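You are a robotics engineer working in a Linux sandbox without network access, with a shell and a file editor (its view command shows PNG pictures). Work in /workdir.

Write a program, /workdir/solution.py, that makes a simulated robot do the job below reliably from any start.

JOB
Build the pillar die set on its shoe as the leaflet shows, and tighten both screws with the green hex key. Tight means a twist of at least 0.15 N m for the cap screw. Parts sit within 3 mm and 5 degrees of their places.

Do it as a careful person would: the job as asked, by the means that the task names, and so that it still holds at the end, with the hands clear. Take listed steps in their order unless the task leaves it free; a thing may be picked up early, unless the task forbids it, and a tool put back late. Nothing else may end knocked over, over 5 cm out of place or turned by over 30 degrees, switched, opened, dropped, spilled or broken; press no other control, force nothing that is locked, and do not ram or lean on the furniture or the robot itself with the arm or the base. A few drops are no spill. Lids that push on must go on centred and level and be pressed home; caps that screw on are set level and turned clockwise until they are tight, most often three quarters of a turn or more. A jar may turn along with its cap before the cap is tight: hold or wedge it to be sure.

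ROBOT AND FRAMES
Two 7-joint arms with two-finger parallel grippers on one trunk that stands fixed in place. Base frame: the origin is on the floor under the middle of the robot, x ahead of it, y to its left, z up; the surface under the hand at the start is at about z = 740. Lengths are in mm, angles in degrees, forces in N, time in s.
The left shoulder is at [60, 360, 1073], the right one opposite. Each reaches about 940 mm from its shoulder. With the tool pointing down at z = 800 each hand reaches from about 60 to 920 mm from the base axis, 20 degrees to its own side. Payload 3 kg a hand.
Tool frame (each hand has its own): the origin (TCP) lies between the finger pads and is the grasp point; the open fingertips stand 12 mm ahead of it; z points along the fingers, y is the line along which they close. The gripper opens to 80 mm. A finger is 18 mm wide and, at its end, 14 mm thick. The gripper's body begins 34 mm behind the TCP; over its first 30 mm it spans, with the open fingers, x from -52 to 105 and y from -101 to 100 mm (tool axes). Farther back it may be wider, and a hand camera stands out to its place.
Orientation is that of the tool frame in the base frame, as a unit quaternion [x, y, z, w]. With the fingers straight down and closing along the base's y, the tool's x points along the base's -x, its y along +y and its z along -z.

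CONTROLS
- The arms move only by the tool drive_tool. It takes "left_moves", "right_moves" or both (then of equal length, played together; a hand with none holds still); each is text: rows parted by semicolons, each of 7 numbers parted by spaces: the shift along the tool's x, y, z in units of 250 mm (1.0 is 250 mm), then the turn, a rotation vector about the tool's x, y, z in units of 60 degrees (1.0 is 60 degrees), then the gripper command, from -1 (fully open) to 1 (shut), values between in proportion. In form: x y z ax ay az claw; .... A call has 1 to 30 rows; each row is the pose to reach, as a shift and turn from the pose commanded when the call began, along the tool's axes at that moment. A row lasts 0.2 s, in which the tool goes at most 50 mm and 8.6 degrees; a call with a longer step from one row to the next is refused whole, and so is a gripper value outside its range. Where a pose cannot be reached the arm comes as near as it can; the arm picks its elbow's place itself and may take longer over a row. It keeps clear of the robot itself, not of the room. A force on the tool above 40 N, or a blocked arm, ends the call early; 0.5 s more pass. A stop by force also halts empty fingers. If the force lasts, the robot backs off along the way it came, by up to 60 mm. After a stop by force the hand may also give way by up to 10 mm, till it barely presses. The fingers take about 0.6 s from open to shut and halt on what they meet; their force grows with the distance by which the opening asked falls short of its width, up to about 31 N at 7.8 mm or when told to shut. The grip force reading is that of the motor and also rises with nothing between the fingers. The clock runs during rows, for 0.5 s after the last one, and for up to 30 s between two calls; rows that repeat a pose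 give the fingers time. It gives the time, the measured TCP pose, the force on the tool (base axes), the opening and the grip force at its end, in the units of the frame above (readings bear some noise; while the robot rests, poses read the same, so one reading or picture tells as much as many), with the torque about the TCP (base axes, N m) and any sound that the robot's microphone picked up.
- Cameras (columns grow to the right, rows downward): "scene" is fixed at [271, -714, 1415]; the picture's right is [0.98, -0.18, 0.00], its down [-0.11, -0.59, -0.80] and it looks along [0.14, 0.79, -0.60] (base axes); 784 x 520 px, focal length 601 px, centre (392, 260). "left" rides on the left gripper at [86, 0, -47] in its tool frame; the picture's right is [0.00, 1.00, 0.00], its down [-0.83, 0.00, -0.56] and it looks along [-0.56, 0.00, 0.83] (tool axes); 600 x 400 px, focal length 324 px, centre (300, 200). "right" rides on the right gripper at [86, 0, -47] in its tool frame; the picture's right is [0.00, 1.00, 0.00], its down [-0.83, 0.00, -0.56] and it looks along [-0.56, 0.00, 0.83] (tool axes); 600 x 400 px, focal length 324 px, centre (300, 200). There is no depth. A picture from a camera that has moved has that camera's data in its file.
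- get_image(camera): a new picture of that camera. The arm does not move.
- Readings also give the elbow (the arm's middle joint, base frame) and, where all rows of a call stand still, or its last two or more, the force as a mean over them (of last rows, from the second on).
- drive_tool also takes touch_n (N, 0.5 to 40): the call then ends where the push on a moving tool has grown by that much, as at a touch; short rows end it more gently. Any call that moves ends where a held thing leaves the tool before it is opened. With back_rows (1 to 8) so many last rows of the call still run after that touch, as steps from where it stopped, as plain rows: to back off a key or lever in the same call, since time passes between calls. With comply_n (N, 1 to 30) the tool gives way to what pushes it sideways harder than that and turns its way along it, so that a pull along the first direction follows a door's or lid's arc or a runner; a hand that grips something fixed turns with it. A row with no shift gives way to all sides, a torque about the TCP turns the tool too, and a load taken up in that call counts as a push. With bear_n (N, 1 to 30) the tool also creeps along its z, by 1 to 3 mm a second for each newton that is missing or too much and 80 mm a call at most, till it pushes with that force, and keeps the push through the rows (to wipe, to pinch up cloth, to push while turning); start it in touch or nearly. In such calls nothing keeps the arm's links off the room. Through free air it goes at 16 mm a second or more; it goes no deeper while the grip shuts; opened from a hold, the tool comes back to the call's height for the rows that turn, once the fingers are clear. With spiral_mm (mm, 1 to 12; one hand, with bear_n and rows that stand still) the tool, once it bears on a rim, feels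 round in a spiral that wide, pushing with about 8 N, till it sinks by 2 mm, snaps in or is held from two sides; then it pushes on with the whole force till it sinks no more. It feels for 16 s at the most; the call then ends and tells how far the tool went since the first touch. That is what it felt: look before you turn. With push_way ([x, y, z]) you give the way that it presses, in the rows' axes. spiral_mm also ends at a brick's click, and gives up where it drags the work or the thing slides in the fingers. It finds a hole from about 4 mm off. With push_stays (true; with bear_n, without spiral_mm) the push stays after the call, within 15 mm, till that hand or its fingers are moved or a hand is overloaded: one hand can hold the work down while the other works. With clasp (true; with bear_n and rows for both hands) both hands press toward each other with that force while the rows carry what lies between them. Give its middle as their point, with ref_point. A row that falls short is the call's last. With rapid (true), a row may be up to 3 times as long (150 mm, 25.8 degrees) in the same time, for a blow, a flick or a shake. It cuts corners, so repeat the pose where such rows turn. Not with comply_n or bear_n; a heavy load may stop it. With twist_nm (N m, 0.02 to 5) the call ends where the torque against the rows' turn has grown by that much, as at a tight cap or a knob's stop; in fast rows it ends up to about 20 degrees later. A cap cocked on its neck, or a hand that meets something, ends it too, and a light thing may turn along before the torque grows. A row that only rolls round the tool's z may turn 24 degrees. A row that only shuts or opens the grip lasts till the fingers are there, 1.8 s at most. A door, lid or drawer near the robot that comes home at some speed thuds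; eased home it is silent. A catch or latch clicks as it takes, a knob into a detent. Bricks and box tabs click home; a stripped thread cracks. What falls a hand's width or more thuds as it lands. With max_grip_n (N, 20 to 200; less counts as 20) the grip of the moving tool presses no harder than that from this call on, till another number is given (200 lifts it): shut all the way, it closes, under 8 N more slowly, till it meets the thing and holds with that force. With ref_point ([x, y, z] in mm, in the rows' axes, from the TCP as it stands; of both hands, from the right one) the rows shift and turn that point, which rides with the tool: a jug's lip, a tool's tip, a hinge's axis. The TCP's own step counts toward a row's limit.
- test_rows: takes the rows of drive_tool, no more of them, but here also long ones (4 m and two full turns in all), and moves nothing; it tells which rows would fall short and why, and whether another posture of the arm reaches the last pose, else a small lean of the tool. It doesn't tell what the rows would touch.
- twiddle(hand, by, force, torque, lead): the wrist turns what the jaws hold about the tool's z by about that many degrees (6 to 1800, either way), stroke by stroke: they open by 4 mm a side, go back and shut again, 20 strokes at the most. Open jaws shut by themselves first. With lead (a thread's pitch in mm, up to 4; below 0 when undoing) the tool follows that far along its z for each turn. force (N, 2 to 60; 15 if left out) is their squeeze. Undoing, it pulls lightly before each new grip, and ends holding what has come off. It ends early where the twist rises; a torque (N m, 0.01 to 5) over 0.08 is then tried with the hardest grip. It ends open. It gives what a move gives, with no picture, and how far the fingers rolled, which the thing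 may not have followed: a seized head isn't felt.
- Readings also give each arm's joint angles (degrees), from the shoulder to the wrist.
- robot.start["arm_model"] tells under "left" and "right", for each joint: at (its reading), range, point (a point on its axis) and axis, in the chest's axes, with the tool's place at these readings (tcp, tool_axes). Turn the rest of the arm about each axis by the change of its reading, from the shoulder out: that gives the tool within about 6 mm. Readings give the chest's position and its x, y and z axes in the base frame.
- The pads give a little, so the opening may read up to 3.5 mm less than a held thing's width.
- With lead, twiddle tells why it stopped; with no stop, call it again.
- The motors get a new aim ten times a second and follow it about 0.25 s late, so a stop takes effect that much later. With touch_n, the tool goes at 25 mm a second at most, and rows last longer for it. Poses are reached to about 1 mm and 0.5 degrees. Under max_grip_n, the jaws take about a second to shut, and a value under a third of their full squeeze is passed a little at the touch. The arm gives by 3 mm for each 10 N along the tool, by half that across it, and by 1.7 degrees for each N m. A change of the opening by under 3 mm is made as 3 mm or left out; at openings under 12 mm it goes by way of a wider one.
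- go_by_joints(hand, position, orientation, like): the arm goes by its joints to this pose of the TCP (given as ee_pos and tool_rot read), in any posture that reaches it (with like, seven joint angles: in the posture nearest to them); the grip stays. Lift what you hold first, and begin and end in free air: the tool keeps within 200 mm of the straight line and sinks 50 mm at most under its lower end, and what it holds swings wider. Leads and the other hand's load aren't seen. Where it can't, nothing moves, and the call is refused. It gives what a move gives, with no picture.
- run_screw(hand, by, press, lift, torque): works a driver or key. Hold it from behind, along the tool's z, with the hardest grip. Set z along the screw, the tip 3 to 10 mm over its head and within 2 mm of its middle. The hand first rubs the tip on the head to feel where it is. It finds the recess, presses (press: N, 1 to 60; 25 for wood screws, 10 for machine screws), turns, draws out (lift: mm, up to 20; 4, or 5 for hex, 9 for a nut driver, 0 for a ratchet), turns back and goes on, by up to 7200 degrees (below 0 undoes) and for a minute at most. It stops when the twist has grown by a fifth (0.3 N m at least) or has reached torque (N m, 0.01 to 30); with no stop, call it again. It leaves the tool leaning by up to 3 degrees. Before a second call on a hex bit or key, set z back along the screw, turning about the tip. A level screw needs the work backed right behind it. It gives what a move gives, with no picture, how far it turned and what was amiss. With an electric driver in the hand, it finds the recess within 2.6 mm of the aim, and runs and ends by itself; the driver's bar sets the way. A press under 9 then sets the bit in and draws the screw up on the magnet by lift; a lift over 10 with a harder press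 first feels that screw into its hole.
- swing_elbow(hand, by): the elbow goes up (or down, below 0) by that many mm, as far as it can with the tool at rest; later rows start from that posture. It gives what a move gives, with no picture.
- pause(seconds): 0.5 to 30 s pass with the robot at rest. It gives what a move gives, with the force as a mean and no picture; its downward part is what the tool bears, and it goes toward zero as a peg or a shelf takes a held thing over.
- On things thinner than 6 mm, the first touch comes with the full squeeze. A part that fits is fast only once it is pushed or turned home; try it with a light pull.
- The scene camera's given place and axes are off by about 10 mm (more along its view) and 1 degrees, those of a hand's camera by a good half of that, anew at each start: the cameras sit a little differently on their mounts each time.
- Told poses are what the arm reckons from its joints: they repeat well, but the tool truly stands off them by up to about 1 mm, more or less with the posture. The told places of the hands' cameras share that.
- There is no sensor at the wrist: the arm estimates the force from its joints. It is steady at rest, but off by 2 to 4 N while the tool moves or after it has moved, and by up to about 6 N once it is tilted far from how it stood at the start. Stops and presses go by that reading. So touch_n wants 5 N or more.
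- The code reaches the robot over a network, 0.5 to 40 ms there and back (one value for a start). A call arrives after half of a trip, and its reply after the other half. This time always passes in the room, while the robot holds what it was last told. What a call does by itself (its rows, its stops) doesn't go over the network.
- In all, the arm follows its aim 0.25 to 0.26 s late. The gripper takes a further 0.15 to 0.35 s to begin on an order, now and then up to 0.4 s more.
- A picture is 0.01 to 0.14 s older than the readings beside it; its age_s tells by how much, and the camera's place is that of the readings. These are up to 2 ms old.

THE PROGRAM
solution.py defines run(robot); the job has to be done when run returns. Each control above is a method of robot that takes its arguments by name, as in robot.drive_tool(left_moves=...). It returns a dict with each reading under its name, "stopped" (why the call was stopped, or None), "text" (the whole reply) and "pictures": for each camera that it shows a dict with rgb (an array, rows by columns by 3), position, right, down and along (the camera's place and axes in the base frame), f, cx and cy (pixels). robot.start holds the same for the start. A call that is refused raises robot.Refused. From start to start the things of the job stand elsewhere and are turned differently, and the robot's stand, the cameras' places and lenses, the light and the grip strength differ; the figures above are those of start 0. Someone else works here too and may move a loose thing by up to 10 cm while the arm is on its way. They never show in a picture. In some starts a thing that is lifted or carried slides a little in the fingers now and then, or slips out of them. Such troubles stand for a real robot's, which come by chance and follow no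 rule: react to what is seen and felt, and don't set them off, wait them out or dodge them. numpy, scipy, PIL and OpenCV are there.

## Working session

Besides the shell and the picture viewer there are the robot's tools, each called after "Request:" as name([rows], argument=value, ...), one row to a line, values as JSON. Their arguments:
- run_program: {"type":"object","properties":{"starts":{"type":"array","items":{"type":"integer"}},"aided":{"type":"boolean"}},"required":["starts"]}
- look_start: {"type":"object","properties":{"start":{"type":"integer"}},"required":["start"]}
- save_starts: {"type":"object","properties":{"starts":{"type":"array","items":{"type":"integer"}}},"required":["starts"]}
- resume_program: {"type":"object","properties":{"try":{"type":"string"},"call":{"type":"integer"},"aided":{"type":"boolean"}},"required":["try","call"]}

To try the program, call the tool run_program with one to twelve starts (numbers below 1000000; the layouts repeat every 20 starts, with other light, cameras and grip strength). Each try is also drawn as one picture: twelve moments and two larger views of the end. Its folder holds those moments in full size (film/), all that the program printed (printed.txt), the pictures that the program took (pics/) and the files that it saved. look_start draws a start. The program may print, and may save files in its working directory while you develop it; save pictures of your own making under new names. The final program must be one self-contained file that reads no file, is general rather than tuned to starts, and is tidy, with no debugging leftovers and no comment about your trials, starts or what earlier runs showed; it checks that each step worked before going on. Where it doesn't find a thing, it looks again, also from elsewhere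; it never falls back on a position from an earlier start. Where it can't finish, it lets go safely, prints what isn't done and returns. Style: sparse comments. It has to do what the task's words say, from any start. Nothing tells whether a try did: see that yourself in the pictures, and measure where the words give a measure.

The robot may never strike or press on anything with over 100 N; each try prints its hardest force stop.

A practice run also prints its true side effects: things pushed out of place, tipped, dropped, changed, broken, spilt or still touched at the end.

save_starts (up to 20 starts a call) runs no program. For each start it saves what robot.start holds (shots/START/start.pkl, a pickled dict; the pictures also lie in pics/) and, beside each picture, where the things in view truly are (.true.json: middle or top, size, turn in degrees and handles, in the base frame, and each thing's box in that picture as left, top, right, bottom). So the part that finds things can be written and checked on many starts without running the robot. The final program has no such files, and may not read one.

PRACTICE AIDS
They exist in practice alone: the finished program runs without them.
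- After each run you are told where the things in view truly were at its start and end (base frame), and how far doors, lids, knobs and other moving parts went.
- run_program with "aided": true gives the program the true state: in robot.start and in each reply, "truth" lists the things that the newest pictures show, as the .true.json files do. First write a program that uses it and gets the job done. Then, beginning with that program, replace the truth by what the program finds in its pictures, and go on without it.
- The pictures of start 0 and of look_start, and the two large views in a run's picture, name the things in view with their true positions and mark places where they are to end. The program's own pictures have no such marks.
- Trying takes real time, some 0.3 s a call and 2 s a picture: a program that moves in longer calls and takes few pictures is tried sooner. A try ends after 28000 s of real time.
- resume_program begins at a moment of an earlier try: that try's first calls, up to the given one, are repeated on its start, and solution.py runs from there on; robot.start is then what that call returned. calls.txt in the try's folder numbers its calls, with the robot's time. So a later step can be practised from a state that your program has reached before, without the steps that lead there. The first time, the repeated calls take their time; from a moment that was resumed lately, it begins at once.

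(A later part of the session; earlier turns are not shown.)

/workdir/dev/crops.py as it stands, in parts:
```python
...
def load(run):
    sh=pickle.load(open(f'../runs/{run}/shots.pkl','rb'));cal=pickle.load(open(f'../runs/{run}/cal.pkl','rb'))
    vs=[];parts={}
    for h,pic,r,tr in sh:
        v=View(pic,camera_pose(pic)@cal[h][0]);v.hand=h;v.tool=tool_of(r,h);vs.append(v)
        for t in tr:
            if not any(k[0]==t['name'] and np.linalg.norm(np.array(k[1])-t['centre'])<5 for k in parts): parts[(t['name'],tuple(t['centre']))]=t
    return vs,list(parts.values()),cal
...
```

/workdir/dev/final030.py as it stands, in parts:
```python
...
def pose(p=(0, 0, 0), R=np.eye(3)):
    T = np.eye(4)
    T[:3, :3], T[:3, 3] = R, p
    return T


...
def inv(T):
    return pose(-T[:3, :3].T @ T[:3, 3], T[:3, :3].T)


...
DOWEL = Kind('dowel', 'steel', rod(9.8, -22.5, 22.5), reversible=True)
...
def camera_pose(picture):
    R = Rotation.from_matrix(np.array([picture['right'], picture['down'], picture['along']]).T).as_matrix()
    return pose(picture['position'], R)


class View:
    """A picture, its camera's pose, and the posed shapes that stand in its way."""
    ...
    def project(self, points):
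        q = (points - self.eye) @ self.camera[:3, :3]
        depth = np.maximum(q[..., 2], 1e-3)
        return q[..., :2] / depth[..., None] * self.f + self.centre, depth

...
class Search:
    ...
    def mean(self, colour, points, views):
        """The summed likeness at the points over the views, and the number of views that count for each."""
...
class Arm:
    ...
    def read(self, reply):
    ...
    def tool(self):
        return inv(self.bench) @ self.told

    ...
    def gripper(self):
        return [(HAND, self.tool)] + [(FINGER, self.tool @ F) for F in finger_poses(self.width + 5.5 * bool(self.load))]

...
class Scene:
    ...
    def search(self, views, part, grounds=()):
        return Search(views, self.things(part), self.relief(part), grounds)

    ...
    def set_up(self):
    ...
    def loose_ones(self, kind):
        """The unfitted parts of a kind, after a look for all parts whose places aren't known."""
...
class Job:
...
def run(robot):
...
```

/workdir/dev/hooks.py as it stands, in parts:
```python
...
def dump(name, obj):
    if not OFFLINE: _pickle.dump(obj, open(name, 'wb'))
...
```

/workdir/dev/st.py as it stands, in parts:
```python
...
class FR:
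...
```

View /tmp/a.png

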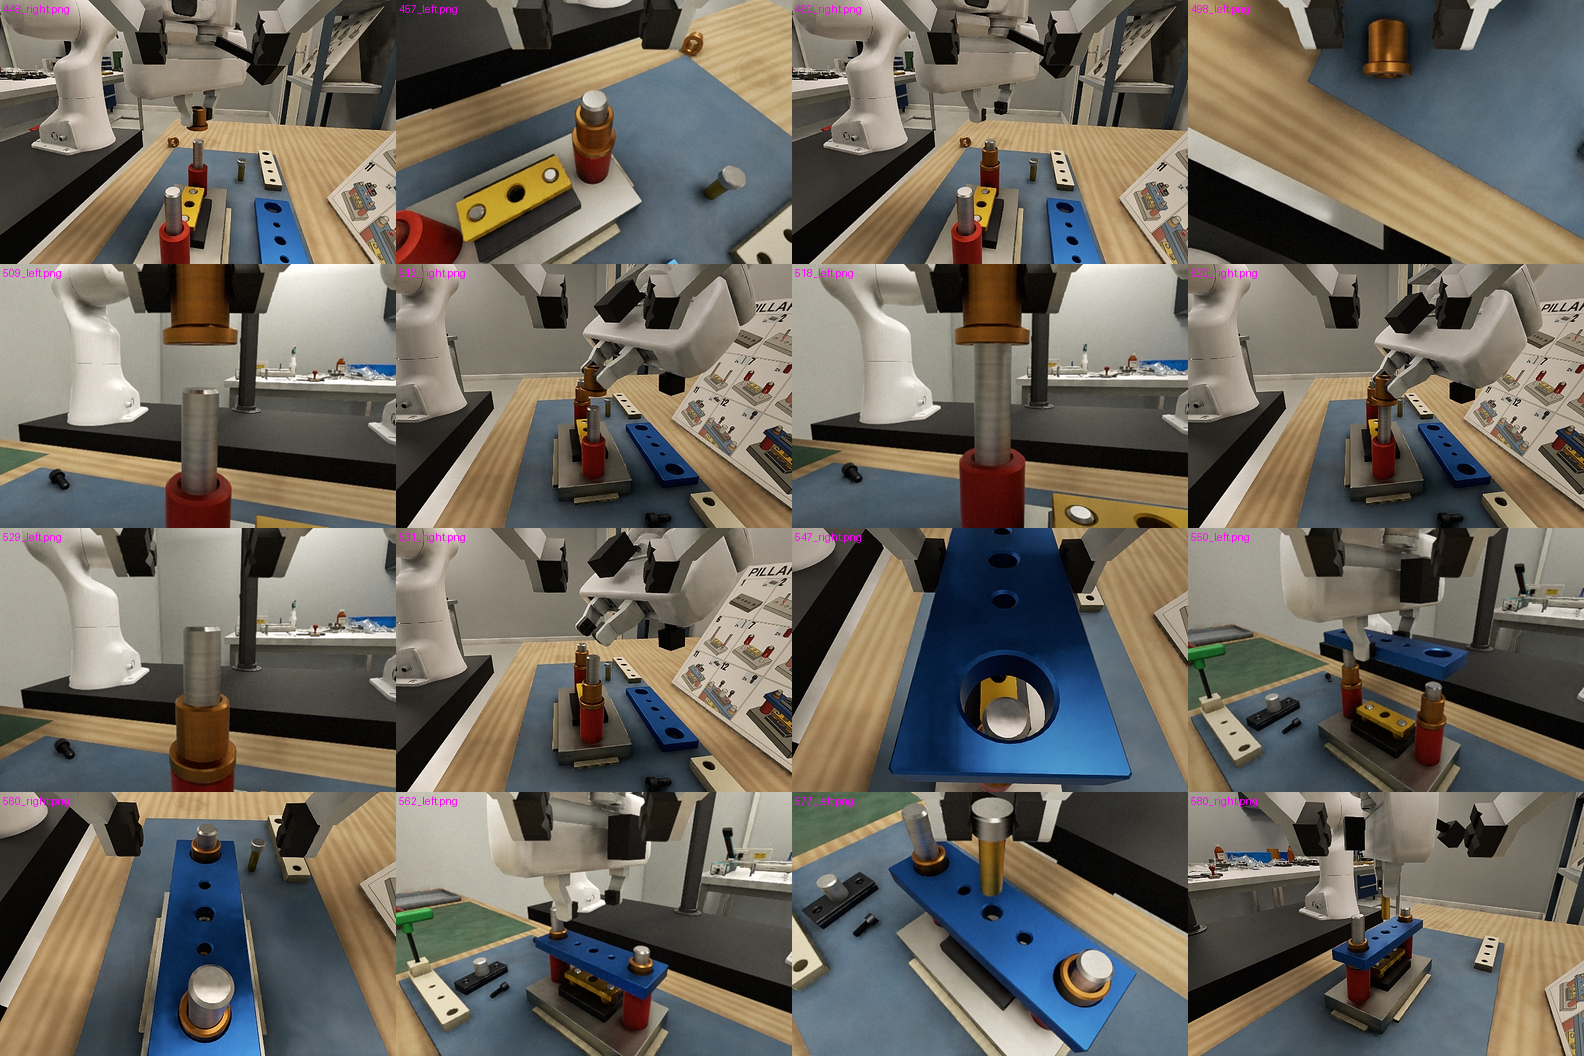

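View /tmp/b.png

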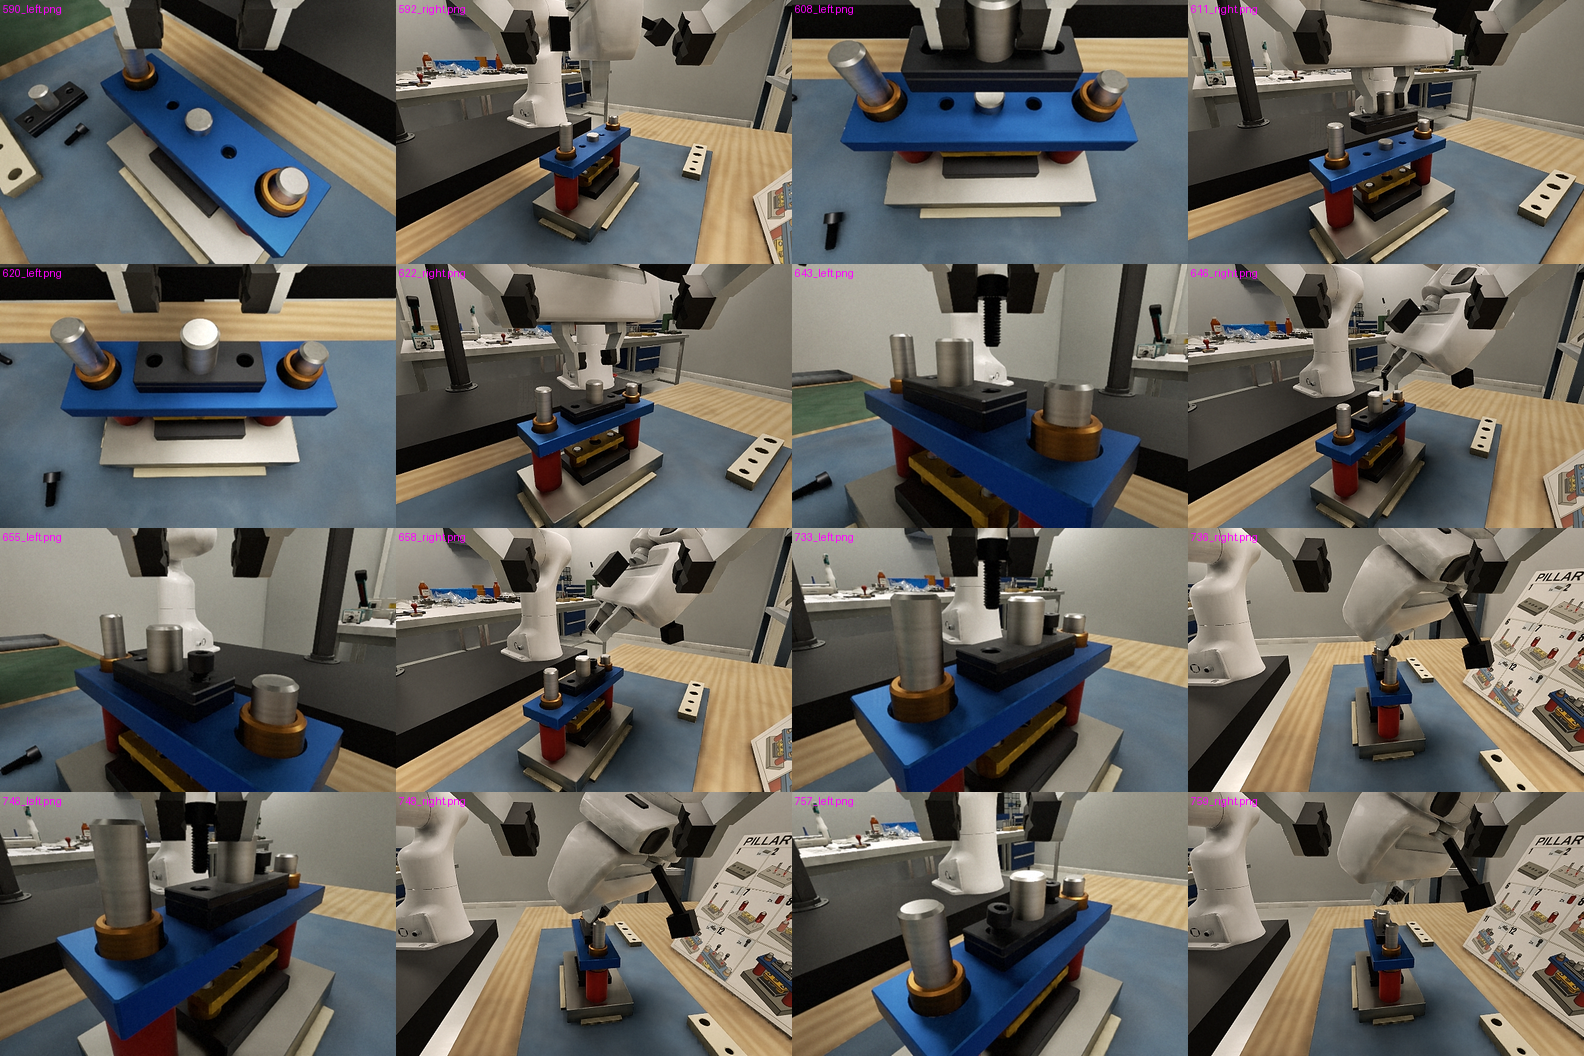

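```bash
cd /workdir/dev; cat src/40_cell* src/42_board*; cat st.py | head -40
```

```text
# ---------------------------------------------------------------- both arms in the room

def raised(T, level):
    return shifted(T, max(level - T[2, 3], 0) * Z)


def between(a, b):
    return np.linspace(a, b, int(np.abs(a - b).max() / 2.5) + 2)


class Cell:
    """Moves the arms clear of each other and of what is on the table."""

    def __init__(self, robot):
        self.robot = robot
        self.arms = Arm(robot, 'left'), Arm(robot, 'right')
        self.mishaps, self.knocks = [], 0
        self.relief = Relief([(Shape(block(2000, 2000, TABLE, 130), step=500), np.eye(4))])

    def other(self, arm):
        return self.arms[arm is self.arms[0]]

    def nearer(self, point):
        return self.arms[int(apply(self.arms[0].bench, point)[1] < 0)]

    def spacing(self, arm, joints):
        other = self.other(arm)
        theirs = other.balls(np.array([other.joints, *other.bound_for]))
        apart = np.linalg.norm(arm.balls(joints)[..., None, None, :] - theirs, axis=-1)
        return (apart - arm.linkage.ball_radius[:, None, None] - other.linkage.ball_radius).min((-1, -2, -3))

    def links_clear(self, arm, joints):
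        links = np.flatnonzero((arm.linkage.ball_link >= 4) & (arm.linkage.ball_link <= 6))
        return self.relief.headroom(arm.balls(joints)[..., links, :] - np.outer(arm.linkage.ball_radius[links], 0.8 * Z), 30) > 0

    def cramp(self, arm, joints):
        """Grows as the arm nears the other one's shoulder, which the robot keeps it away from."""
        apart = np.linalg.norm(arm.linkage.balls(joints) - self.other(arm).linkage.points[0], axis=-1) - arm.linkage.ball_radius
        return (np.maximum(150 - apart.min(-1), 0) / 25) ** 2

    def posture(self, arm, T, beside=False, moving=1.0):
        """The easiest joint angles for that pose and their cost; beside keeps off the other arm as it stands."""
        q = arm.postures(T)
        cost = arm.linkage.strain(q) + moving * np.abs(q - arm.joints).max(1, initial=0) / 150
        q, cost = q[np.argsort(cost)[:16]], np.sort(cost)[:16]
        if len(q):
            cost = np.where(self.links_clear(arm, q), cost + self.cramp(arm, q), np.inf)
            if beside:
                cost = np.where(self.spacing(arm, q) > 20, cost, np.inf)
        return (q[cost.argmin()], cost.min()) if len(q) and cost.min() < 100 else (None, np.inf)

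    def misgivings(self, arm, T):
        """A cost for tool poses like those at which something has gone wrong."""
        return sum(3 * np.exp(-np.sum(np.divide(gap(T, bad), (15, 25)) ** 2)) for which, bad in self.mishaps if which is arm)

    def path_clear(self, arm, path, stray):
        """Whether the joint path has room, also where the arm strays from it by that much between its ends."""
        points = np.vstack([HAND_SKIN[::5]] + [apply(F, FINGER.corners) for F in finger_poses(arm.width)]
                           + ([apply(arm.load.in_hand, arm.load.kind.skin[::3])] if arm.load else []))
        tools = inv(arm.bench) @ arm.linkage.tool_poses(path)
        points = spread(tools, points)
        stray = np.minimum(np.linalg.norm(tools[:, None, :3, 3] - tools[[0, -1], :3, 3], axis=-1).min(1) / 5, stray)
        room = np.where(stray > 25, self.relief.headroom(points, 40), self.relief.headroom(points, 20))
        return (room > 18 + stray).all() and self.links_clear(arm, path).all()

    def route(self, arm, goal, joints):
        for stray, level in itertools.product((45, 0), (-np.inf, *range(80, 440, 25))):
            start, end = raised(arm.tool, level), raised(goal, level)
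            at_start, at_end = arm.follow(arm.joints, start), arm.follow(joints, end)
            if at_start is not None and at_end is not None and self.path_clear(arm, between(at_start, at_end), stray):
                whole = np.vstack([between(arm.joints, at_start), between(at_start, at_end), between(at_end, joints)])
                return start, end, at_end, self.spacing(arm, whole).min()

    def travel(self, arm, goal, joints=None, remedies=None):
        """Takes the tool through free air to above the goal, and down to it. Where there is no way, it tries the remedies in turn."""
        joints = self.posture(arm, goal)[0] if joints is None else joints
        remedies = (self.make_way, self.unwind) if remedies is None else remedies
        if joints is not None and (route := self.route(arm, goal, joints)):
            start, end, at_end, spacing = route
            note('travel', arm.side, goal[:3, 3], 'level', start[2, 3].round(), end[2, 3].round(), 'spacing', spacing.round(), joints.round())  # dev
            if spacing < 10:
                self.make_way(arm)
            arm.parked = False
            with contextlib.suppress(self.robot.Refused):
                self.leg(arm, start)
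                if gap(arm.tool, start)[0] < 10:
                    self.leg(arm, end, at_end)
                    return self.leg(arm, goal)
        note('NO WAY', arm.side, arm.joints, goal[:3, 3], joints, len(remedies))  # dev
        if joints is None or not remedies:
            raise Trouble(f'the {arm.side} arm has no way there')
        remedies[0](arm)
        self.travel(arm, goal, joints, remedies[1:])

    def leg(self, arm, goal, joints=None):
        """One stretch of a route: straight, or by the joints where these are given. A stopped arm goes back the way it came."""
        def head_for(T, q):
            return (gap(arm.tool, T)[0] > 2 and arm.move(T, 33)) if joints is None else arm.go(T, q)

        back = arm.tool, arm.joints
        if head_for(goal, joints):
            self.knocks += 1
            with contextlib.suppress(self.robot.Refused):
                head_for(*back)
            raise (Trouble if self.knocks < 8 else Lost)(f'the {arm.side} arm was stopped on its way')

    def make_way(self, arm):
        self.park(self.other(arm))

    def unwind(self, arm):
        """Goes up, further ahead if the robot's body is in the way, then straight out to its own side, where the elbow settles."""
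        for ahead in (0, 60, 60):
            if arm.move(shifted(raised(arm.tool, 260), ahead * arm.bench[0, :3])):
                break
            if arm.tool[2, 3] > 250:
                arm.move(inv(arm.bench) @ shifted(DOWN, [500, 520 * arm.sign, 1080]))
                break

    def park(self, arm):
        if not arm.parked:
            arm.parked = True
            self.travel(arm, inv(arm.bench) @ shifted(DOWN, [400, 560 * arm.sign, 1080]), remedies=[self.unwind])
            arm.parked = True

    def withdraw(self):
        for arm in self.arms:
            with contextlib.suppress(Trouble):
                self.travel(arm, inv(arm.bench) @ arm.home)

    def vantages(self, arm, points, distances, earlier, things, pitches, partner):
        """Poses from which the arm's camera sees the points, unlike the earlier views; the best first."""
        target, options = points.mean(0), []
        for distance, yaw, pitch in itertools.product(distances, range(-180, 180, 20), pitches):
            T = arm.aimed(target, distance, yaw, pitch)
            camera = T @ arm.lens
            if self.relief.headroom(apply(T, np.vstack([HAND_SKIN[::5], [[0, -54, 12], [0, 54, 12]]])), 20) < 20:
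                continue
            joints, cost = self.posture(arm, T, beside=bool(partner))
            if joints is not None:
                hidden = np.zeros(len(points), bool)
                for shape, place in things:
                    hidden |= shape.hides(apply(inv(place), camera[:3, 3]), apply(inv(place), points))
                cost += 12 * hidden.mean() + 0.3 * (pitch < 0) + (distance - distances[0]) / 30
                cost += sum(4 * np.exp(-(angle(v.eye - target, camera[:3, 3] - target) / 28) ** 2)
                            + 2 * np.exp(-(gap(v.camera, camera)[1] / 55) ** 2) for v in earlier)
                if partner:
                    cost += 7 * np.exp(-(camera[:3, 2] @ partner.tool[:3, 1] / 0.55) ** 2)
                options.append((cost, T, joints))
        return sorted(options, key=first)

    def look(self, arm, points, distances, earlier=(), things=(), pitches=(0, 16, 32), partner=None):
        """A list of one view of the points, or of none. A partner stays where it is, and is seen across its jaws."""
        for _, T, joints in self.vantages(arm, points, distances, earlier, things, pitches, partner)[:10]:
            route = self.route(arm, T, joints)
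            if route is None or partner and route[3] < 10:
                continue
            try:
                self.travel(arm, T, joints, [] if partner else [self.make_way])
            except Trouble:
                continue
            return [arm.view(self.other(arm).gripper())]
        return []
# ---------------------------------------------------------------- finding the board, calibrating the cameras

def board_in(view):
    """The board's pose in a view from high above, or None."""
    cell, n = 4, 150
    x, y = np.mgrid[-n:n + 1, -n:n + 1] * cell
    points = np.stack([x, y, 0 * x], -1) + view.on_level(view.centre, 0)
    rgb = np.log(view.sample(view.rgb, view.project(points)[0]) + 8)
    seen = view.shows(points.reshape(-1, 3)).reshape(x.shape)
    blue = rgb[..., 2] - rgb[..., 0]
    blue = np.clip(blue - np.mean(np.percentile(blue[seen], [15, 92])), -0.3, 0.3).astype(np.float32) * seen
    guesses = []
    for yaw in range(-90, 90, 3):
        local = np.abs(apply(turn(Z, -yaw), np.stack([x, y, 0 * x], -1)[55:-55, 55:-55])[..., :2]) - BOARD_HALF
        inside, around = local.max(-1) < 0, np.abs(local.max(-1) - 20) < 20
        response = cv2.filter2D(blue, -1, (inside / inside.sum() - around / around.sum()).astype(np.float32))
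        guesses.append((response.max(), yaw, points.reshape(-1, 3)[response.argmax()]))
    _, yaw, middle = max(guesses, key=first)
    fits = [fit_landmark(view, shifted(turn(Z, yaw + flip), middle))[0] for flip in (0, 180)]
    best = max(fits, key=lambda T: support(LANDMARK, T, [view]))
    note('board', yaw, middle, best[:3, 3], [support(LANDMARK, T, [view]) for T in fits])  # dev
    if support(LANDMARK, best, [view]) > 0.4:
        return shifted(turn(Z, heading(best[:3, 0])), best[:3, 3] * [1, 1, 0])


def fit_landmark(view, T):
    fits = (fit(LANDMARK, slide(LANDMARK, T, view, 30), [view], stiffness(20, 3), reaches=(10, 8, 6, 5, 4, 3, 3, 2, 2)),
            fit(LANDMARK, T, [view], stiffness(20, 3), reaches=(3, 3, 2, 2, 2)))
    return max(fits, key=lambda found: support(LANDMARK, found[0], [view]))


def find_board(cell):
    for arm, x, y in zip(itertools.cycle(cell.arms), (540, 540, 680, 680, 480, 480), (20, -80, 200, -250, 300, -350)):
        cell.park(cell.other(arm))
        for view in cell.look(arm, np.array([[x, y, 0.0]]), [520], pitches=(24, 32)):
            board = board_in(view)
            if board is not None:
                for each in cell.arms:
                    each.bench = each.bench @ board
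                return view
    raise Lost('the board was not found')


def calibrate(arm, views):
    """Finds where the arm's camera truly sits and where the board lies, and corrects the views."""
    fits = [(v, *fit_landmark(v, np.eye(4))) for v in views]
    fits = [(v.told, inv(v.camera) @ T, H) for v, T, H in fits if support(LANDMARK, T, [v]) > 0.45]
    if len(fits) < 3:
        return False
    weights = [np.linalg.cholesky(np.linalg.inv(np.linalg.inv(H + 1e-9 * np.eye(6)) + np.linalg.inv(stiffness(0.3, 0.05)))).T
               for _, _, H in fits]

    def unpack(x):
        return arm.told_lens @ nudged(np.eye(4), x[:6]), nudged(arm.bench, x[6:])

    def misses(x):
        lens, bench = unpack(x)
        each = [W @ twist_between(np.eye(4), inv(bench) @ told @ lens @ seen) for (told, seen, _), W in zip(fits, weights)]
        return np.r_[np.ravel(each), (bench[2, 3] - TABLE_HEIGHT + TABLE) / 0.4, np.degrees(bench[:2, 2]) / 0.3,
                     x[:3] / 8, np.degrees(x[3:6])]

    result = least_squares(misses, np.zeros(12), x_scale=np.repeat([1, 0.01, 1, 0.01], 3), loss='soft_l1', f_scale=2)
    arm.lens, arm.bench = unpack(result.x)
    note('calibrated', arm.side, len(fits), 'of', len(views), result.x[:6] * [1, 1, 1, 57.3, 57.3, 57.3], 'bench', arm.bench[:3, 3], Rotation.from_matrix(arm.bench[:3, :3]).as_rotvec(degrees=True), 'rms', np.sqrt(np.mean(result.fun ** 2)).round(2))  # dev
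    for v in views:
        v.relocate()
    return True
from lib import *
class FR:
    class Refused(Exception): pass
    def __init__(s,start): s.start=start
def load_state(run,call):
    st=pickle.load(open(f'../runs/{run}/state_{call:04d}.pkl','rb'))
    return restored(FR(st['start']),st)
```

```bash
cd /workdir/runs; python3 - <<'E'
import glob,re
for f in sorted(glob.glob('02*_start*/log.txt')+glob.glob('01[89]_start*/log.txt')):
    L=open(f).read().splitlines()
    for i,l in enumerate(L):
        m=re.search(r'lowered (.*) to ([\d.]+) aim ([\d.]+)',l)
        if m and float(m[2])>float(m[3])+3: print(f[:-8],l[:170])
E
cat /workdir/dev/src/35_arm*
```

```text
018_start82  863.8 c357 lowered guide bush on the left to 105.9 aim 87.0 F [-0.9  1.3 -1.5] off [-0.2   0.31]
018_start83 1110.3 c617 lowered dowel on the left to 40.4 aim 30.5 F [0.7 0.1 1.2] off [0.23 0.02]
018_start83 1202.5 c625 lowered dowel on the left to 39.0 aim 30.5 F [-7.81 -2.4  10.09] off [-3.02  0.55]
018_start83 1302.5 c633 lowered dowel on the left to 40.2 aim 30.5 F [6.5  4.79 6.31] off [-3.42 -2.71]
018_start83 1387.9 c641 lowered dowel on the left to 34.9 aim 30.5 F [7.4  1.89 7.41] off [-9.1  -3.01]
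018_start88  361.0 c161 lowered dowel on the right to 41.7 aim 30.5 F [-0.8  1.1  0.5] off [0.36 0.14]
018_start88  537.9 c227 lowered die button to 42.9 aim 38.0 F [-1.  -0.2 -1.7] off [ 0.85 -0.01]
018_start88 1314.7 c456 lowered guide bush on the right to 104.6 aim 87.0 F [-0.1   0.41 -2.6 ] off [0.51 0.03]
018_start88 1607.8 c542 lowered punch to 113.1 aim 99.5 F [0.  0.4 1.3] off [ 0.07 -0.99]
018_start88 1866.8 c586 lowered shank plate to 123.3 aim 111.0 F [-0.8  -1.59 -2.4 ] off [0.3  0.09]
018_start88 1993.4 c594 lowered shank plate to 122.9 aim 111.0 F [-1.3  -2.22  7.09] off [-0.    0.73]
018_start88 2116.1 c602 lowered shank plate to 122.3 aim 111.0 F [-3.8  -0.22  7.6 ] off [1.12 0.  ]
018_start88 2248.7 c610 lowered shank plate to 122.8 aim 111.0 F [ 1.1  -0.11  5.  ] off [-1.37 -0.25]
018_start88 2335.6 c651 lowered shank plate to 123.7 aim 111.6 F [-0.   0.2 -1.6] off [ 0.54 -0.6 ]
018_start88 2450.3 c659 lowered shank plate to 123.2 aim 111.6 F [1.5  0.59 5.6 ] off [0.18 0.2 ]
018_start88 2582.2 c667 lowered shank plate to 123.4 aim 111.7 F [0.5  1.08 6.8 ] off [-0.12 -0.53]
018_start88 2714.9 c675 lowered shank plate to 123.0 aim 111.4 F [-3.7  -1.92  5.5 ] off [ 0.44 -0.11]
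018_start88 2807.0 c718 lowered shank plate to 123.8 aim 111.9 F [ 1.5  2.  -1.5] off [0.22 0.13]
018_start88 2930.2 c726 lowered shank plate to 123.9 aim 111.9 F [0.01 1.69 5.2 ] off [1.04 0.89]
018_start88 3081.4 c734 lowered shank plate to 123.7 aim 111.7 F [ 1.81 -0.31  5.  ] off [0.85 1.1 ]
018_start88 3241.5 c742 lowered shank plate to 123.7 aim 111.9 F [3.11 0.69 5.2 ] off [-0.54  0.07]
018_start88 3332.9 c784 lowered shank plate to 123.8 aim 111.0 F [ 2.2 -0.1 -2. ] off [ 0.42 -0.34]
018_start88 3472.6 c792 lowered shank plate to 123.9 aim 111.0 F [ 3.61 -2.11  4.89] off [0.89 1.04]
018_start88 3632.5 c800 lowered shank plate to 124.0 aim 111.0 F [ 1.71 -0.61  5.8 ] off [-0.05  0.1 ]
018_start88 3800.4 c808 lowered shank plate to 123.3 aim 111.0 F [ 0.21 -0.01  7.1 ] off [ 0.15 -0.39]
018_start88 3889.8 c850 lowered shank plate to 123.3 aim 111.0 F [-0.5  -2.1   0.29] off [0.09 0.58]
018_start88 4038.0 c858 lowered shank plate to 123.2 aim 111.0 F [-0.7   0.18  7.9 ] off [ 0.23 -0.58]
018_start88 4219.4 c866 lowered shank plate to 122.8 aim 111.0 F [-2.4  -0.82  6.2 ] off [ 1.17 -0.41]
018_start88 4392.7 c874 lowered shank plate to 123.1 aim 111.0 F [0.6  0.99 5.6 ] off [ 1.21 -0.17]
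018_start88 4509.5 c916 lowered shank plate to 122.5 aim 111.0 F [ 0.2 -0.9 -1.9] off [ 0.51 -0.09]
018_start88 4687.7 c924 lowered shank plate to 122.4 aim 111.6 F [-0.3   3.18  7.71] off [-2.   -2.55]
018_start88 4886.0 c932 lowered shank plate to 123.1 aim 111.6 F [0.4  3.29 4.81] off [-0.42 -1.68]
018_start88 5064.3 c940 lowered shank plate to 123.0 aim 111.9 F [-1.2   7.28  6.02] off [ 1.91 -2.29]
018_start88 5188.8 c982 lowered shank plate to 124.0 aim 111.5 F [-1.8 -1.3 -1.8] off [ 0.21 -0.2 ]
018_start88 5372.0 c990 lowered shank plate to 123.6 aim 111.3 F [ 1.4  -2.21  2.79] off [-0.3  -0.48]
018_start88 5566.6 c998 lowered shank plate to 123.7 aim 111.4 F [-1.5  -3.02  6.89] off [-0.26  0.64]
018_start88 5724.7 c1006 lowered shank plate to 123.6 aim 111.3 F [-3.    0.19  5.  ] off [1.6  0.11]
018_start88 5859.4 c1050 lowered shank plate to 122.1 aim 112.1 F [ 2.2  1.  -3. ] off [ 0.49 -0.04]
018_start88 6017.0 c1058 lowered shank plate to 122.6 aim 111.3 F [3.01 1.49 6.6 ] off [0.22 0.79]
018_start88 6194.3 c1066 lowered shank plate to 122.4 aim 111.2 F [ 1.51 -1.71  6.7 ] off [-0.11 -1.63]
018_start88 6398.5 c1074 lowered shank plate to 122.5 aim 112.9 F [2.81 2.49 3.  ] off [0.97 3.13]
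018_start88 6498.2 c1116 lowered shank plate to 123.2 aim 111.0 F [-0.7  0.5 -1.1] off [0.47 0.1 ]
018_start88 6632.9 c1124 lowered shank plate to 123.3 aim 111.0 F [-0.5  -0.92  6.3 ] off [-0.36  0.17]
018_start88 6792.4 c1132 lowered shank plate to 123.1 aim 111.0 F [-3.7   0.48  5.6 ] off [0.98 0.48]
018_start88 6945.6 c1140 lowered shank plate to 123.1 aim 111.0 F [-2.3  -0.42  6.8 ] off [-0.63  0.48]
018_start88 7042.6 c1181 lowered shank plate to 123.1 aim 111.0 F [-0.1  1.3 -3. ] off [0.41 0.53]
018_start88 7175.8 c1189 lowered shank plate to 122.9 aim 111.0 F [-0.19  3.69  4.91] off [1.57 0.71]
018_start88 7305.6 c1197 lowered shank plate to 122.7 aim 111.0 F [ 1.91 -0.51  4.4 ] off [0.01 1.28]
018_start88 7452.0 c1205 lowered shank plate to 122.7 aim 111.0 F [1.21 2.49 4.8 ] off [1.51 0.33]
018_start88 7553.6 c1246 lowered shank plate to 123.9 aim 111.3 F [ 0.8  1.6 -2.6] off [-0.03 -0.07]
018_start88 7696.5 c1254 lowered shank plate to 123.8 aim 111.5 F [-1.69  0.59  9.1 ] off [0.6  1.27]
018_start88 7878.5 c1262 lowered shank plate to 123.7 aim 111.5 F [0.01 2.09 3.4 ] off [0.99 1.33]
018_start88 8067.3 c1270 lowered shank plate to 123.4 aim 111.0 F [ 1.31 -2.51  5.59] off [0.46 1.09]
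018_start88 8185.8 c1315 lowered shank plate to 123.3 aim 111.0 F [ 1.3  0.9 -0.7] off [-0.03  0.49]
018_start88 8334.8 c1323 lowered shank plate to 123.0 aim 111.0 F [ 0.61 -0.81  4.7 ] off [0.67 0.96]
018_start88 8508.7 c1331 lowered shank plate to 123.2 aim 111.0 F [ 0.51 -1.31  6.  ] off [-0.42  0.9 ]
018_start88 8682.9 c1339 lowered shank plate to 123.1 aim 111.0 F [1.31 4.19 7.1 ] off [1.37 0.68]
019_start100  679.7 c268 lowered guide pillar on the right to 72.4 aim 59.0 F [-1.4 -0.9 -1.4] off [ 0.48 -0.36]
019_start100  842.9 c276 lowered guide pillar on the right to 67.7 aim 59.0 F [-3.4   2.41  7.5 ] off [0.74 0.08]
019_start100 1155.0 c364 lowered guide bush on the left to 104.7 aim 87.0 F [ 0.9  3.4 -0.4] off [0.21 0.48]
019_start101  556.5 c230 lowered guide pillar on the left to 76.6 aim 59.0 F [ 0.9  0.6 -1.7] off [ 0.29 -0.44]
019_start106  198.9 c80 lowered dowel on the left to 42.5 aim 30.5 F [-0.2  0.2 -2. ] off [0.09 0.3 ]
019_start111  193.9 c83 lowered dowel on the left to 42.8 aim 30.5 F [-0.2  0.5  1. ] off [ 0.34 -0.15]
019_start111  689.3 c287 lowered guide pillar on the left to 76.2 aim 59.0 F [-1.6 -1.  -2.5] off [0.36 0.07]
019_start111 1082.3 c413 lowered guide bush on the left to 106.9 aim 87.0 F [-1.1 -0.9 -0.8] off [-0.18 -0.63]
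019_start111 1177.3 c449 lowered guide bush on the right to 95.3 aim 87.0 F [-0.4 -2.5 -2. ] off [-0.72 -0.3 ]
024_start122  268.1 c113 lowered dowel on the right to 42.0 aim 30.5 F [ 1.2  0.3 -1.6] off [ 0.24 -0.44]
024_start128 1091.7 c350 lowered guide bush on the left to 108.4 aim 87.0 F [ 2.  -0.3 -0.5] off [ 0.49 -0.54]
024_start128 1240.5 c387 lowered guide bush on the right to 107.7 aim 87.0 F [ 1.3   2.31 -3.7 ] off [1.   0.23]
024_start129  411.3 c179 lowered die button to 41.6 aim 35.6 F [ 0.99 -0.8  -2.8 ] off [-0.06  0.43]
024_start130  946.7 c355 lowered guide bush on the left to 109.7 aim 87.0 F [-1.2 -0.2 -1.3] off [0.09 0.23]
024_start130 1214.1 c392 lowered guide bush on the right to 112.8 aim 87.0 F [-0.   0.9 -2.8] off [0.18 0.71]
024_start130 1622.7 c530 lowered cap screw on the left to 120.4 aim 111.0 F [1.8 0.5 3.6] off [0.23 0.1 ]
024_start133 1198.9 c415 lowered guide bush on the right to 113.5 aim 87.0 F [-1.6  0.7  0.7] off [-0.25 -0.04]
024_start133 1582.4 c547 lowered cap screw on the left to 121.2 aim 111.0 F [ 1.1  0.2 -1.7] off [ 0.08 -0.17]
024_start135  269.1 c111 lowered dowel on the right to 42.1 aim 30.5 F [-0.3 -0.   2.7] off [-0.03 -0.56]
024_start135  409.4 c176 lowered die button to 41.7 aim 35.5 F [-1.2 -1.3  1.8] off [0.19 0.44]
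024_start135 1148.4 c369 lowered guide bush on the left to 107.1 aim 87.0 F [ 0.2 -0.2 -1.4] off [ 0.18 -0.14]
025_start140  403.9 c171 lowered die button to 41.6 aim 35.1 F [-0.6 -0.7  1.2] off [0.33 0.29]
025_start140 1010.5 c360 lowered guide bush on the left to 108.1 aim 87.0 F [-1.3  1.4 -1.1] off [0.39 0.73]
025_start146 1099.8 c396 lowered guide bush on the right to 111.7 aim 87.0 F [ 2.2 -1.3 -1.7] off [-0.28  0.67]
025_start147  664.5 c268 lowered guide pillar on the left to 75.4 aim 59.0 F [-0.5  0.6 -0.5] off [-0.12  0.18]
025_start147 1098.1 c395 lowered guide bush on the left to 106.9 aim 87.0 F [-0.2  -2.69 -2.01] off [ 0.08 -0.6 ]
025_start148  401.1 c201 lowered dowel on the left to 43.4 aim 30.5 F [ 0.8 -1.9 -0.4] off [ 0.46 -0.42]
025_start148  525.8 c246 lowered dowel on the right to 43.2 aim 30.5 F [-1.7  -1.5   1.31] off [-0.02 -0.31]
025_start154  433.9 c178 lowered die button to 42.4 aim 35.0 F [0.7 1.1 0.7] off [0.21 0.09]
025_start157 1008.7 c356 lowered guide bush on the left to 110.1 aim 87.0 F [ 1.3  -0.41 -3.6 ] off [ 0.1  -0.18]
025_start157 3646.0 c806 lowered hex key to 85.1 aim 66.4 F [-0.8  0.3  0.4] off [1.17 0.02]
025_start158 1019.1 c358 lowered guide bush on the left to 103.7 aim 87.0 F [ 0.59 -1.2  -3.4 ] off [0.29 0.24]
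025_start158 1603.1 c552 lowered cap screw on the right to 121.1 aim 111.0 F [ 1.  -3.7  1.7] off [ 0.15 -0.01]
026_start160  254.4 c115 lowered dowel on the right to 43.0 aim 30.5 F [-0.8  0.1 -0.4] off [0.16 1.  ]
026_start164  254.7 c113 lowered dowel on the right to 40.9 aim 30.5 F [ 0.5  0.6 -0.4] off [-0.22  0.07]
026_start164  495.4 c183 lowered die button to 41.9 aim 38.0 F [ 0.1  0.8 -0. ] off [-0.21  0.43]
026_start164 3364.0 c838 lowered hex key to 84.3 aim 66.3 F [ 0.2 -0.2 -2.7] off [0.02 0.84]
026_start166 1142.4 c389 lowered guide bush on the right to 102.7 aim 87.0 F [-0.8  0.9  0.3] off [-0.25  0.2 ]
026_start168 1150.1 c364 lowered guide bush on the left to 90.6 aim 87.0 F [-0.5 -3.8 -1.6] off [-0.25 -0.38]
026_start171  435.0 c172 lowered die button to 42.0 aim 35.0 F [ 0.6  1.5 -0.9] off [-0.16  0.09]
026_start171 1246.5 c361 lowered guide bush on the left to 99.3 aim 87.0 F [-2.2  0.9 -0.8] off [0.68 0.07]
026_start174  459.8 c176 lowered die button to 42.8 aim 35.0 F [ 0.5  1.  -1.9] off [-0.03 -0.05]
026_start174 3531.6 c918 lowered hex key to 83.7 aim 66 F [ 0.1  1.2 -0.3] off [0.05 0.15]
026_start176  440.7 c176 lowered die button to 42.6 aim 38.0 F [-0.   0.4 -0.2] off [0.67 0.29]
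026_start177  229.5 c99 lowered dowel on the left to 44.0 aim 30.6 F [-1.4 -0.   0.6] off [-0.14 -0.42]
029_start189  426.0 c176 lowered die button to 41.2 aim 35.8 F [-0.1 -1.1 -1.1] off [-0.34  0.01]
# ---------------------------------------------------------------- one arm

class Trouble(Exception):
    """Something went wrong that another try may mend."""


class Lost(Exception):
    """The job can't go on."""


class Arm:
    """Moves one arm and takes its pictures. Poses are in the bench frame, as this arm reckons it."""

    def __init__(self, robot, side):
        self.robot, self.side = robot, side
        self.sign = 1 if side == 'left' else -1
        self.linkage = Linkage(robot.start['arm_model'][side], pose(robot.start['chest position']))
        self.bench = pose([0, 0, TABLE_HEIGHT - TABLE])
        self.claw, self.load, self.parked, self.bound_for, self.aim = -1.0, None, False, [], np.eye(4)
        self.read(robot.start)
        self.home = self.told
        self.told_lens = inv(self.told) @ camera_pose(robot.start['pictures'][side])
        self.lens, self.gain = self.told_lens, np.ones(3)

    def read(self, reply):
        position, rotation, joints, force, self.width = (
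            reply[f'{self.side}_{key}'] for key in ('ee_pos', 'tool_rot', 'joint angles', 'force', 'width'))
        self.told = pose(position, Rotation.from_quat(rotation).as_matrix())
        self.said, self.torque = reply['text'], reply[self.side + '_wrist_torque'][2]  # dev
        self.joints, self.force = np.array(joints), np.array(force) @ self.bench[:3, :3]
        note(self.side, 't', reply['t'], 'at', self.tool[:3, 3], 'F', self.force, 'w', self.width, 'q', self.joints.round(), reply['stopped'] or '')  # dev
        if self.load and (self.width < 2.5 or 'left the tool' in (reply['stopped'] or '')):
            part, self.load = self.load, None
            part.last = self.tool @ part.in_hand
            raise Trouble(f'the {part.kind.name} slipped out')
        return reply

    @property
    def tool(self):
        return inv(self.bench) @ self.told

    @property
    def wrist(self):
        """How far the wrist has rolled from its end stop in the sense that drives a screw in."""
        same_way = self.linkage.axes[6] @ self.linkage.tool[:3, 2] > 0
        return self.joints[6] - self.linkage.low[6] if same_way else self.linkage.high[6] - self.joints[6]

    def balls(self, joints=None):
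        return apply(inv(self.bench), self.linkage.balls(self.joints if joints is None else joints))

    def postures(self, T):
        return self.linkage.postures(self.bench @ T)

    def follow(self, joints, T):
        """The joint angles after a straight move from these to T; None where it can't be made."""
        start = self.linkage.tool_poses(joints)
        twist = twist_between(start, self.bench @ T)
        count = int(np.linalg.norm(twist[:3]) / 45) + 1
        for k in range(1, count + 1):
            if joints is not None:
                joints = self.linkage.follow(joints, nudged(start, twist * k / count))
        return joints

    def gripper(self):
        return [(HAND, self.tool)] + [(FINGER, self.tool @ F) for F in finger_poses(self.width + 5.5 * bool(self.load))]

    def rows(self, rows, **options):
        text = ';'.join(' '.join(f'{v:.5f}' for v in row) for row in rows)
        try:
            return self.read(self.robot.drive_tool(**{self.side + '_moves': text}, **options))
        except self.robot.Refused as refusal:
            raise Trouble(f'a move was refused: {refusal}') from refusal

    def steadied(self):
        """The tool's pose, with the scatter of its last arrival halved."""
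        mm, degrees = gap(self.tool, self.aim)
        return nudged(self.tool, twist_between(self.tool, self.aim) / 2) if mm < 1.2 and degrees < 0.7 else self.tool

    def move(self, goal, step=40.0, **options):
        """Goes straight to the goal in rows of step mm; gives the reason where it was stopped."""
        while True:
            here, self.aim = self.steadied(), goal
            d = twist_between(np.eye(4), inv(here) @ goal)
            d[3:] = np.degrees(d[3:])
            n = int(np.ceil(max(np.linalg.norm(d[:3]) / step, np.linalg.norm(d[3:]) / 8, 1)))
            shares = np.arange(1, min(n, 29) + 1) / n
            rows = [[*d[:3] * s / 250, *d[3:] * s / 60, self.claw] for s in [*shares, shares[-1]]]
            stopped = self.rows(rows, **options)['stopped']
            if stopped or n < 30 or gap(self.tool, goal)[0] > np.linalg.norm(d[:3]) - step:
                return stopped

    def shift(self, d, step=40.0, **options):
        return self.move(shifted(self.tool, d), step, **options)

    def roll(self, degrees, step, pivot, **options):
        """Rolls the tool about its z through the pivot. Long rows are allowed only while the TCP hardly moves."""
        step = min(step, max(np.degrees(1.7 / max(np.hypot(*pivot[:2]), 1)), 8.4))
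        n = int(max(np.ceil(abs(degrees) / step), 1))
        rows = [[0, 0, 0, 0, 0, degrees * k / n / 60, self.claw] for k in range(1, min(n, 30) + 1)]
        stopped = self.rows(rows, ref_point=pivot.tolist(), **options)['stopped']
        return stopped if stopped or n <= 30 else self.roll(degrees * (n - 30) / n, step, pivot, **options)

    def feel_for_hole(self, force, radius):
        self.rows([[0] * 6 + [self.claw]] * 2, bear_n=force, spiral_mm=radius, push_way=(-self.tool[2, :3]).tolist())

    def go(self, goal, joints):
        T = self.bench @ goal
        return self.read(self.robot.go_by_joints(
            hand=self.side, position=T[:3, 3].tolist(), like=np.asarray(joints).tolist(),
            orientation=Rotation.from_matrix(T[:3, :3]).as_quat().tolist()))['stopped']

    def jaws(self, width, **options):
        self.claw = float(np.clip(1 - width / 40, -1, 1))
        self.rows([[0] * 6 + [self.claw]], **options)

    def rest(self, seconds=0.5):
        self.read(self.robot.pause(seconds=seconds))

    def view(self, screens=()):
        self.rest()
        picture = self.robot.get_image(camera=self.side)['pictures'][self.side]
        self.told = pose(self.told[:3, 3], (camera_pose(picture) @ inv(self.told_lens))[:3, :3])
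        view = View(picture, self.tool @ self.lens, self.gripper()[1:] + list(screens))
        view.arm, view.told = self, self.told
        keep(view, picture)  # dev
        return view

    def aimed(self, target, distance, yaw, pitch):
        """The tool pose that puts the target in the middle of the picture."""
        R = turn(Z, yaw) @ turn(Y, pitch) @ DOWN
        return shifted(R, target - apply(R @ self.lens, distance * Z))
```

```bash
cd /workdir/dev; export OMP_NUM_THREADS=1; grep -n "def note" -A12 hooks.py; grep -n "def keep" -A14 hooks.py; cat > replay.py <<'E'
from st import *
import lib
from PIL import Image
def pic_of(run,name):
    pic=json.load(open(f'../runs/{run}/pics/{name}.json')); pic['rgb']=np.array(Image.open(f'../runs/{run}/pics/{name}.png').convert('RGB')); return pic
def setup(run):
    layout=int(run.split('start')[1])%20
    start=pickle.load(open(f'../shots/{layout}/start.pkl','rb'))
    for s in ('left','right'): start['pictures'][s]=pic_of(run,'000_'+s)
    job=Job(FR(start)); cell=job.cell
    job.names=sorted(os.path.basename(f)[:-4] for f in glob.glob(f'../runs/{run}/pics/*.png') if '/000_' not in f)
    def mk(name,width=80,screens=()):
        arm=cell.arms['right' in name]; pic=pic_of(run,name)
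        arm.told=camera_pose(pic)@inv(arm.told_lens); arm.width=width
        v=View(pic,arm.tool@arm.lens,arm.gripper()[1:]+list(screens)); v.arm=arm; v.told=arm.told; v.index=int(name.split('_')[0]); return v
    def look(arm,points,distances,*a,**k):
        if not job.names or arm.side not in job.names[0]: print('   no view',arm.side,job.names[:1]); return []
        v=mk(job.names[0]); off=np.linalg.norm(v.project(points.mean(0))[0]-v.centre)
        if off>25: print('   other aim',job.names[0],round(off)); return []
        job.names.pop(0); return [v]
    cell.look=look; cell.park=lambda arm:None; job.mk=mk
    return job
E
cat > r211.py <<'E'
from replay import *
lib.VERBOSE=True
job=setup('030_start211'); sc=job.scene
sc.set_up()
print([(p.kind.name,None if p.pose is None else p.pose[:3,3].round()) for p in sc.parts]); sys.stdout.flush()
parts=sc.loose_ones(DOWEL)
print(job.names[:3])
print([(p.kind.name,None if p.pose is None else p.pose[:3,3].round()) for p in sc.parts])
E
cat > r214.py <<'E'
from replay import *
lib.VERBOSE=True
job=setup('030_start214'); sc=job.scene
sc.set_up()
pickle.dump(([(a.lens,a.bench,a.gain) for a in job.cell.arms],sc.shoe,sc.leaflet and sc.leaflet[0][1]),open('/tmp/c214.pkl','wb'))
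E
(timeout 280 python3 -u r211.py > /tmp/211.txt 2>&1 &) ; timeout 200 python3 r214.py 2>&1 | cut -c1-200 | head -12; cut -c1-260 /tmp/211.txt
```

```text
7:def note(*a):
8-    global _LOG
9-    if OFFLINE:
10-        if VERBOSE: print(*a)
11-        return
12-    if _LOG is None: _LOG = open('log.txt', 'a', buffering=1)
13-    print('%6.1f c%d' % (_time.time() - _T0, _CALLS[0]), *a, file=_LOG)
14-def keep(view, picture):
15-    view.index = len(_VIEWS); _VIEWS.append(0)
16-    note('picture', view.index, view.arm.side)
17-    if not OFFLINE:
18-        with open('views.pkl', 'ab') as f:
19-            _pickle.dump(dict(index=view.index, side=view.arm.side, picture={**picture, 'rgb': cv2.imencode('.png', np.asarray(picture['rgb'], 'u1'))[1]}, told=view.told, bench=view.arm.bench, lens=view.arm.lens, gain=view.arm.gain, width=view.arm.width, screens=[T for _, T in view.screens]), f)
14:def keep(view, picture):
15-    view.index = len(_VIEWS); _VIEWS.append(0)
16-    note('picture', view.index, view.arm.side)
17-    if not OFFLINE:
18-        with open('views.pkl', 'ab') as f:
19-            _pickle.dump(dict(index=view.index, side=view.arm.side, picture={**picture, 'rgb': cv2.imencode('.png', np.asarray(picture['rgb'], 'u1'))[1]}, told=view.told, bench=view.arm.bench, lens=view.arm.lens, gain=view.arm.gain, width=view.arm.width, screens=[T for _, T in view.screens]), f)
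20-def _shapes():
21-    return {**{k.name: k.shape for k in SITES}, 'shoe': SHOE, 'board': BOARD, 'racks': RACKS, 'nest': NEST, 'leaflet': LEAFLET}
22-def sketch(views, bodies):
23-    if OFFLINE: return
24-    names = {id(s): n for n, s in _shapes().items()}
25-    with open('sketch.pkl', 'ab') as f:
26-        _pickle.dump(([(v.index, v.camera) for v in views], [(names[id(s)], T) for s, T in bodies]), f)
27-def dump(name, obj):
28-    if not OFFLINE: _pickle.dump(obj, open(name, 'wb'))
left t 0.0 at [396.2 336.  316.6] F [0. 0. 0.] w 80.0 q [  3. -38.   1. 155.   1.  64.   4.] 
right t 0.0 at [541.2  -6.8 283.9] F [0. 0. 0.] w 80.0 q [ 31.  10.   5. 111.  -1.  59.  37.] 
board 0 [456.9   65.53   0.  ] [456.7   62.76   6.85] [0.8298142151440091, 0.4740219494758673]
calibrated left 5 of 5 [ 1.61 -1.04  6.5   0.22 -0.35 -0.11] bench [454.39  60.98 752.13] [ 0.01 -0.09 -0.09] rms 0.52
calibrated left 9 of 9 [ 1.21 -0.86  6.4   0.27 -0.26 -0.15] bench [454.44  60.98 752.14] [ 0.03 -0.12 -0.02] rms 0.83
calibrated right 5 of 5 [ 4.55  0.42 -6.59 -0.54  0.52 -0.54] bench [453.66  61.76 752.02] [ 0.13 -0.02 -0.09] rms 0.49
calibrated right 9 of 9 [ 4.16  0.3  -6.37 -0.55  0.59 -0.69] bench [453.74  61.85 752.08] [ 0.17 -0.02  0.07] rms 0.76
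leaflet 0.7226828 [206. -72. -12.] 4.0
racked hex key 0.7 [ 101.96 -261.97   65.75] 0.3
racked guide pillar 0.69 [102.52 217.03  55.98] 0.1
racked guide pillar 0.72 [102.59 262.1   56.13] 0.6
racked dowel 0.68 [102.2  143.04  23.08] 0.5
left t 0.0 at [522.5 132.  313.7] F [0. 0. 0.] w 80.0 q [ 21.  -5.   5. 125.   0.  60.  26.] 
right t 0.0 at [ 506.5 -277.6  351.4] F [0. 0. 0.] w 80.0 q [  5. -18.   5. 133.   2.  65.   9.] 
board 0 [549.17 -85.34  -0.  ] [549.64 -90.9   15.01] [0.7874863205371001, 0.37461394887285887]
   other aim 026_left 164
   other aim 026_left 164
   other aim 026_left 164
   other aim 026_left 164
   other aim 026_left 164
   other aim 026_left 164
   other aim 026_left 164
   other aim 026_left 164
   other aim 026_left 164
   other aim 026_left 164
Traceback (most recent call last):
  File "/workdir/dev/r211.py", line 4, in <module>
    sc.set_up()
    ~~~~~~~~~^^
  File "/workdir/dev/src/44_scene.py", line 101, in set_up
    views = self.survey(self.cell.arms[0], True) + self.survey(self.cell.arms[1], True)
            ~~~~~~~~~~~^^^^^^^^^^^^^^^^^^^^^^^^^
  File "/workdir/dev/src/44_scene.py", line 90, in survey
    raise Lost(f'the {arm.side} camera could not be calibrated')
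lib.Lost: the left camera could not be calibrated
```

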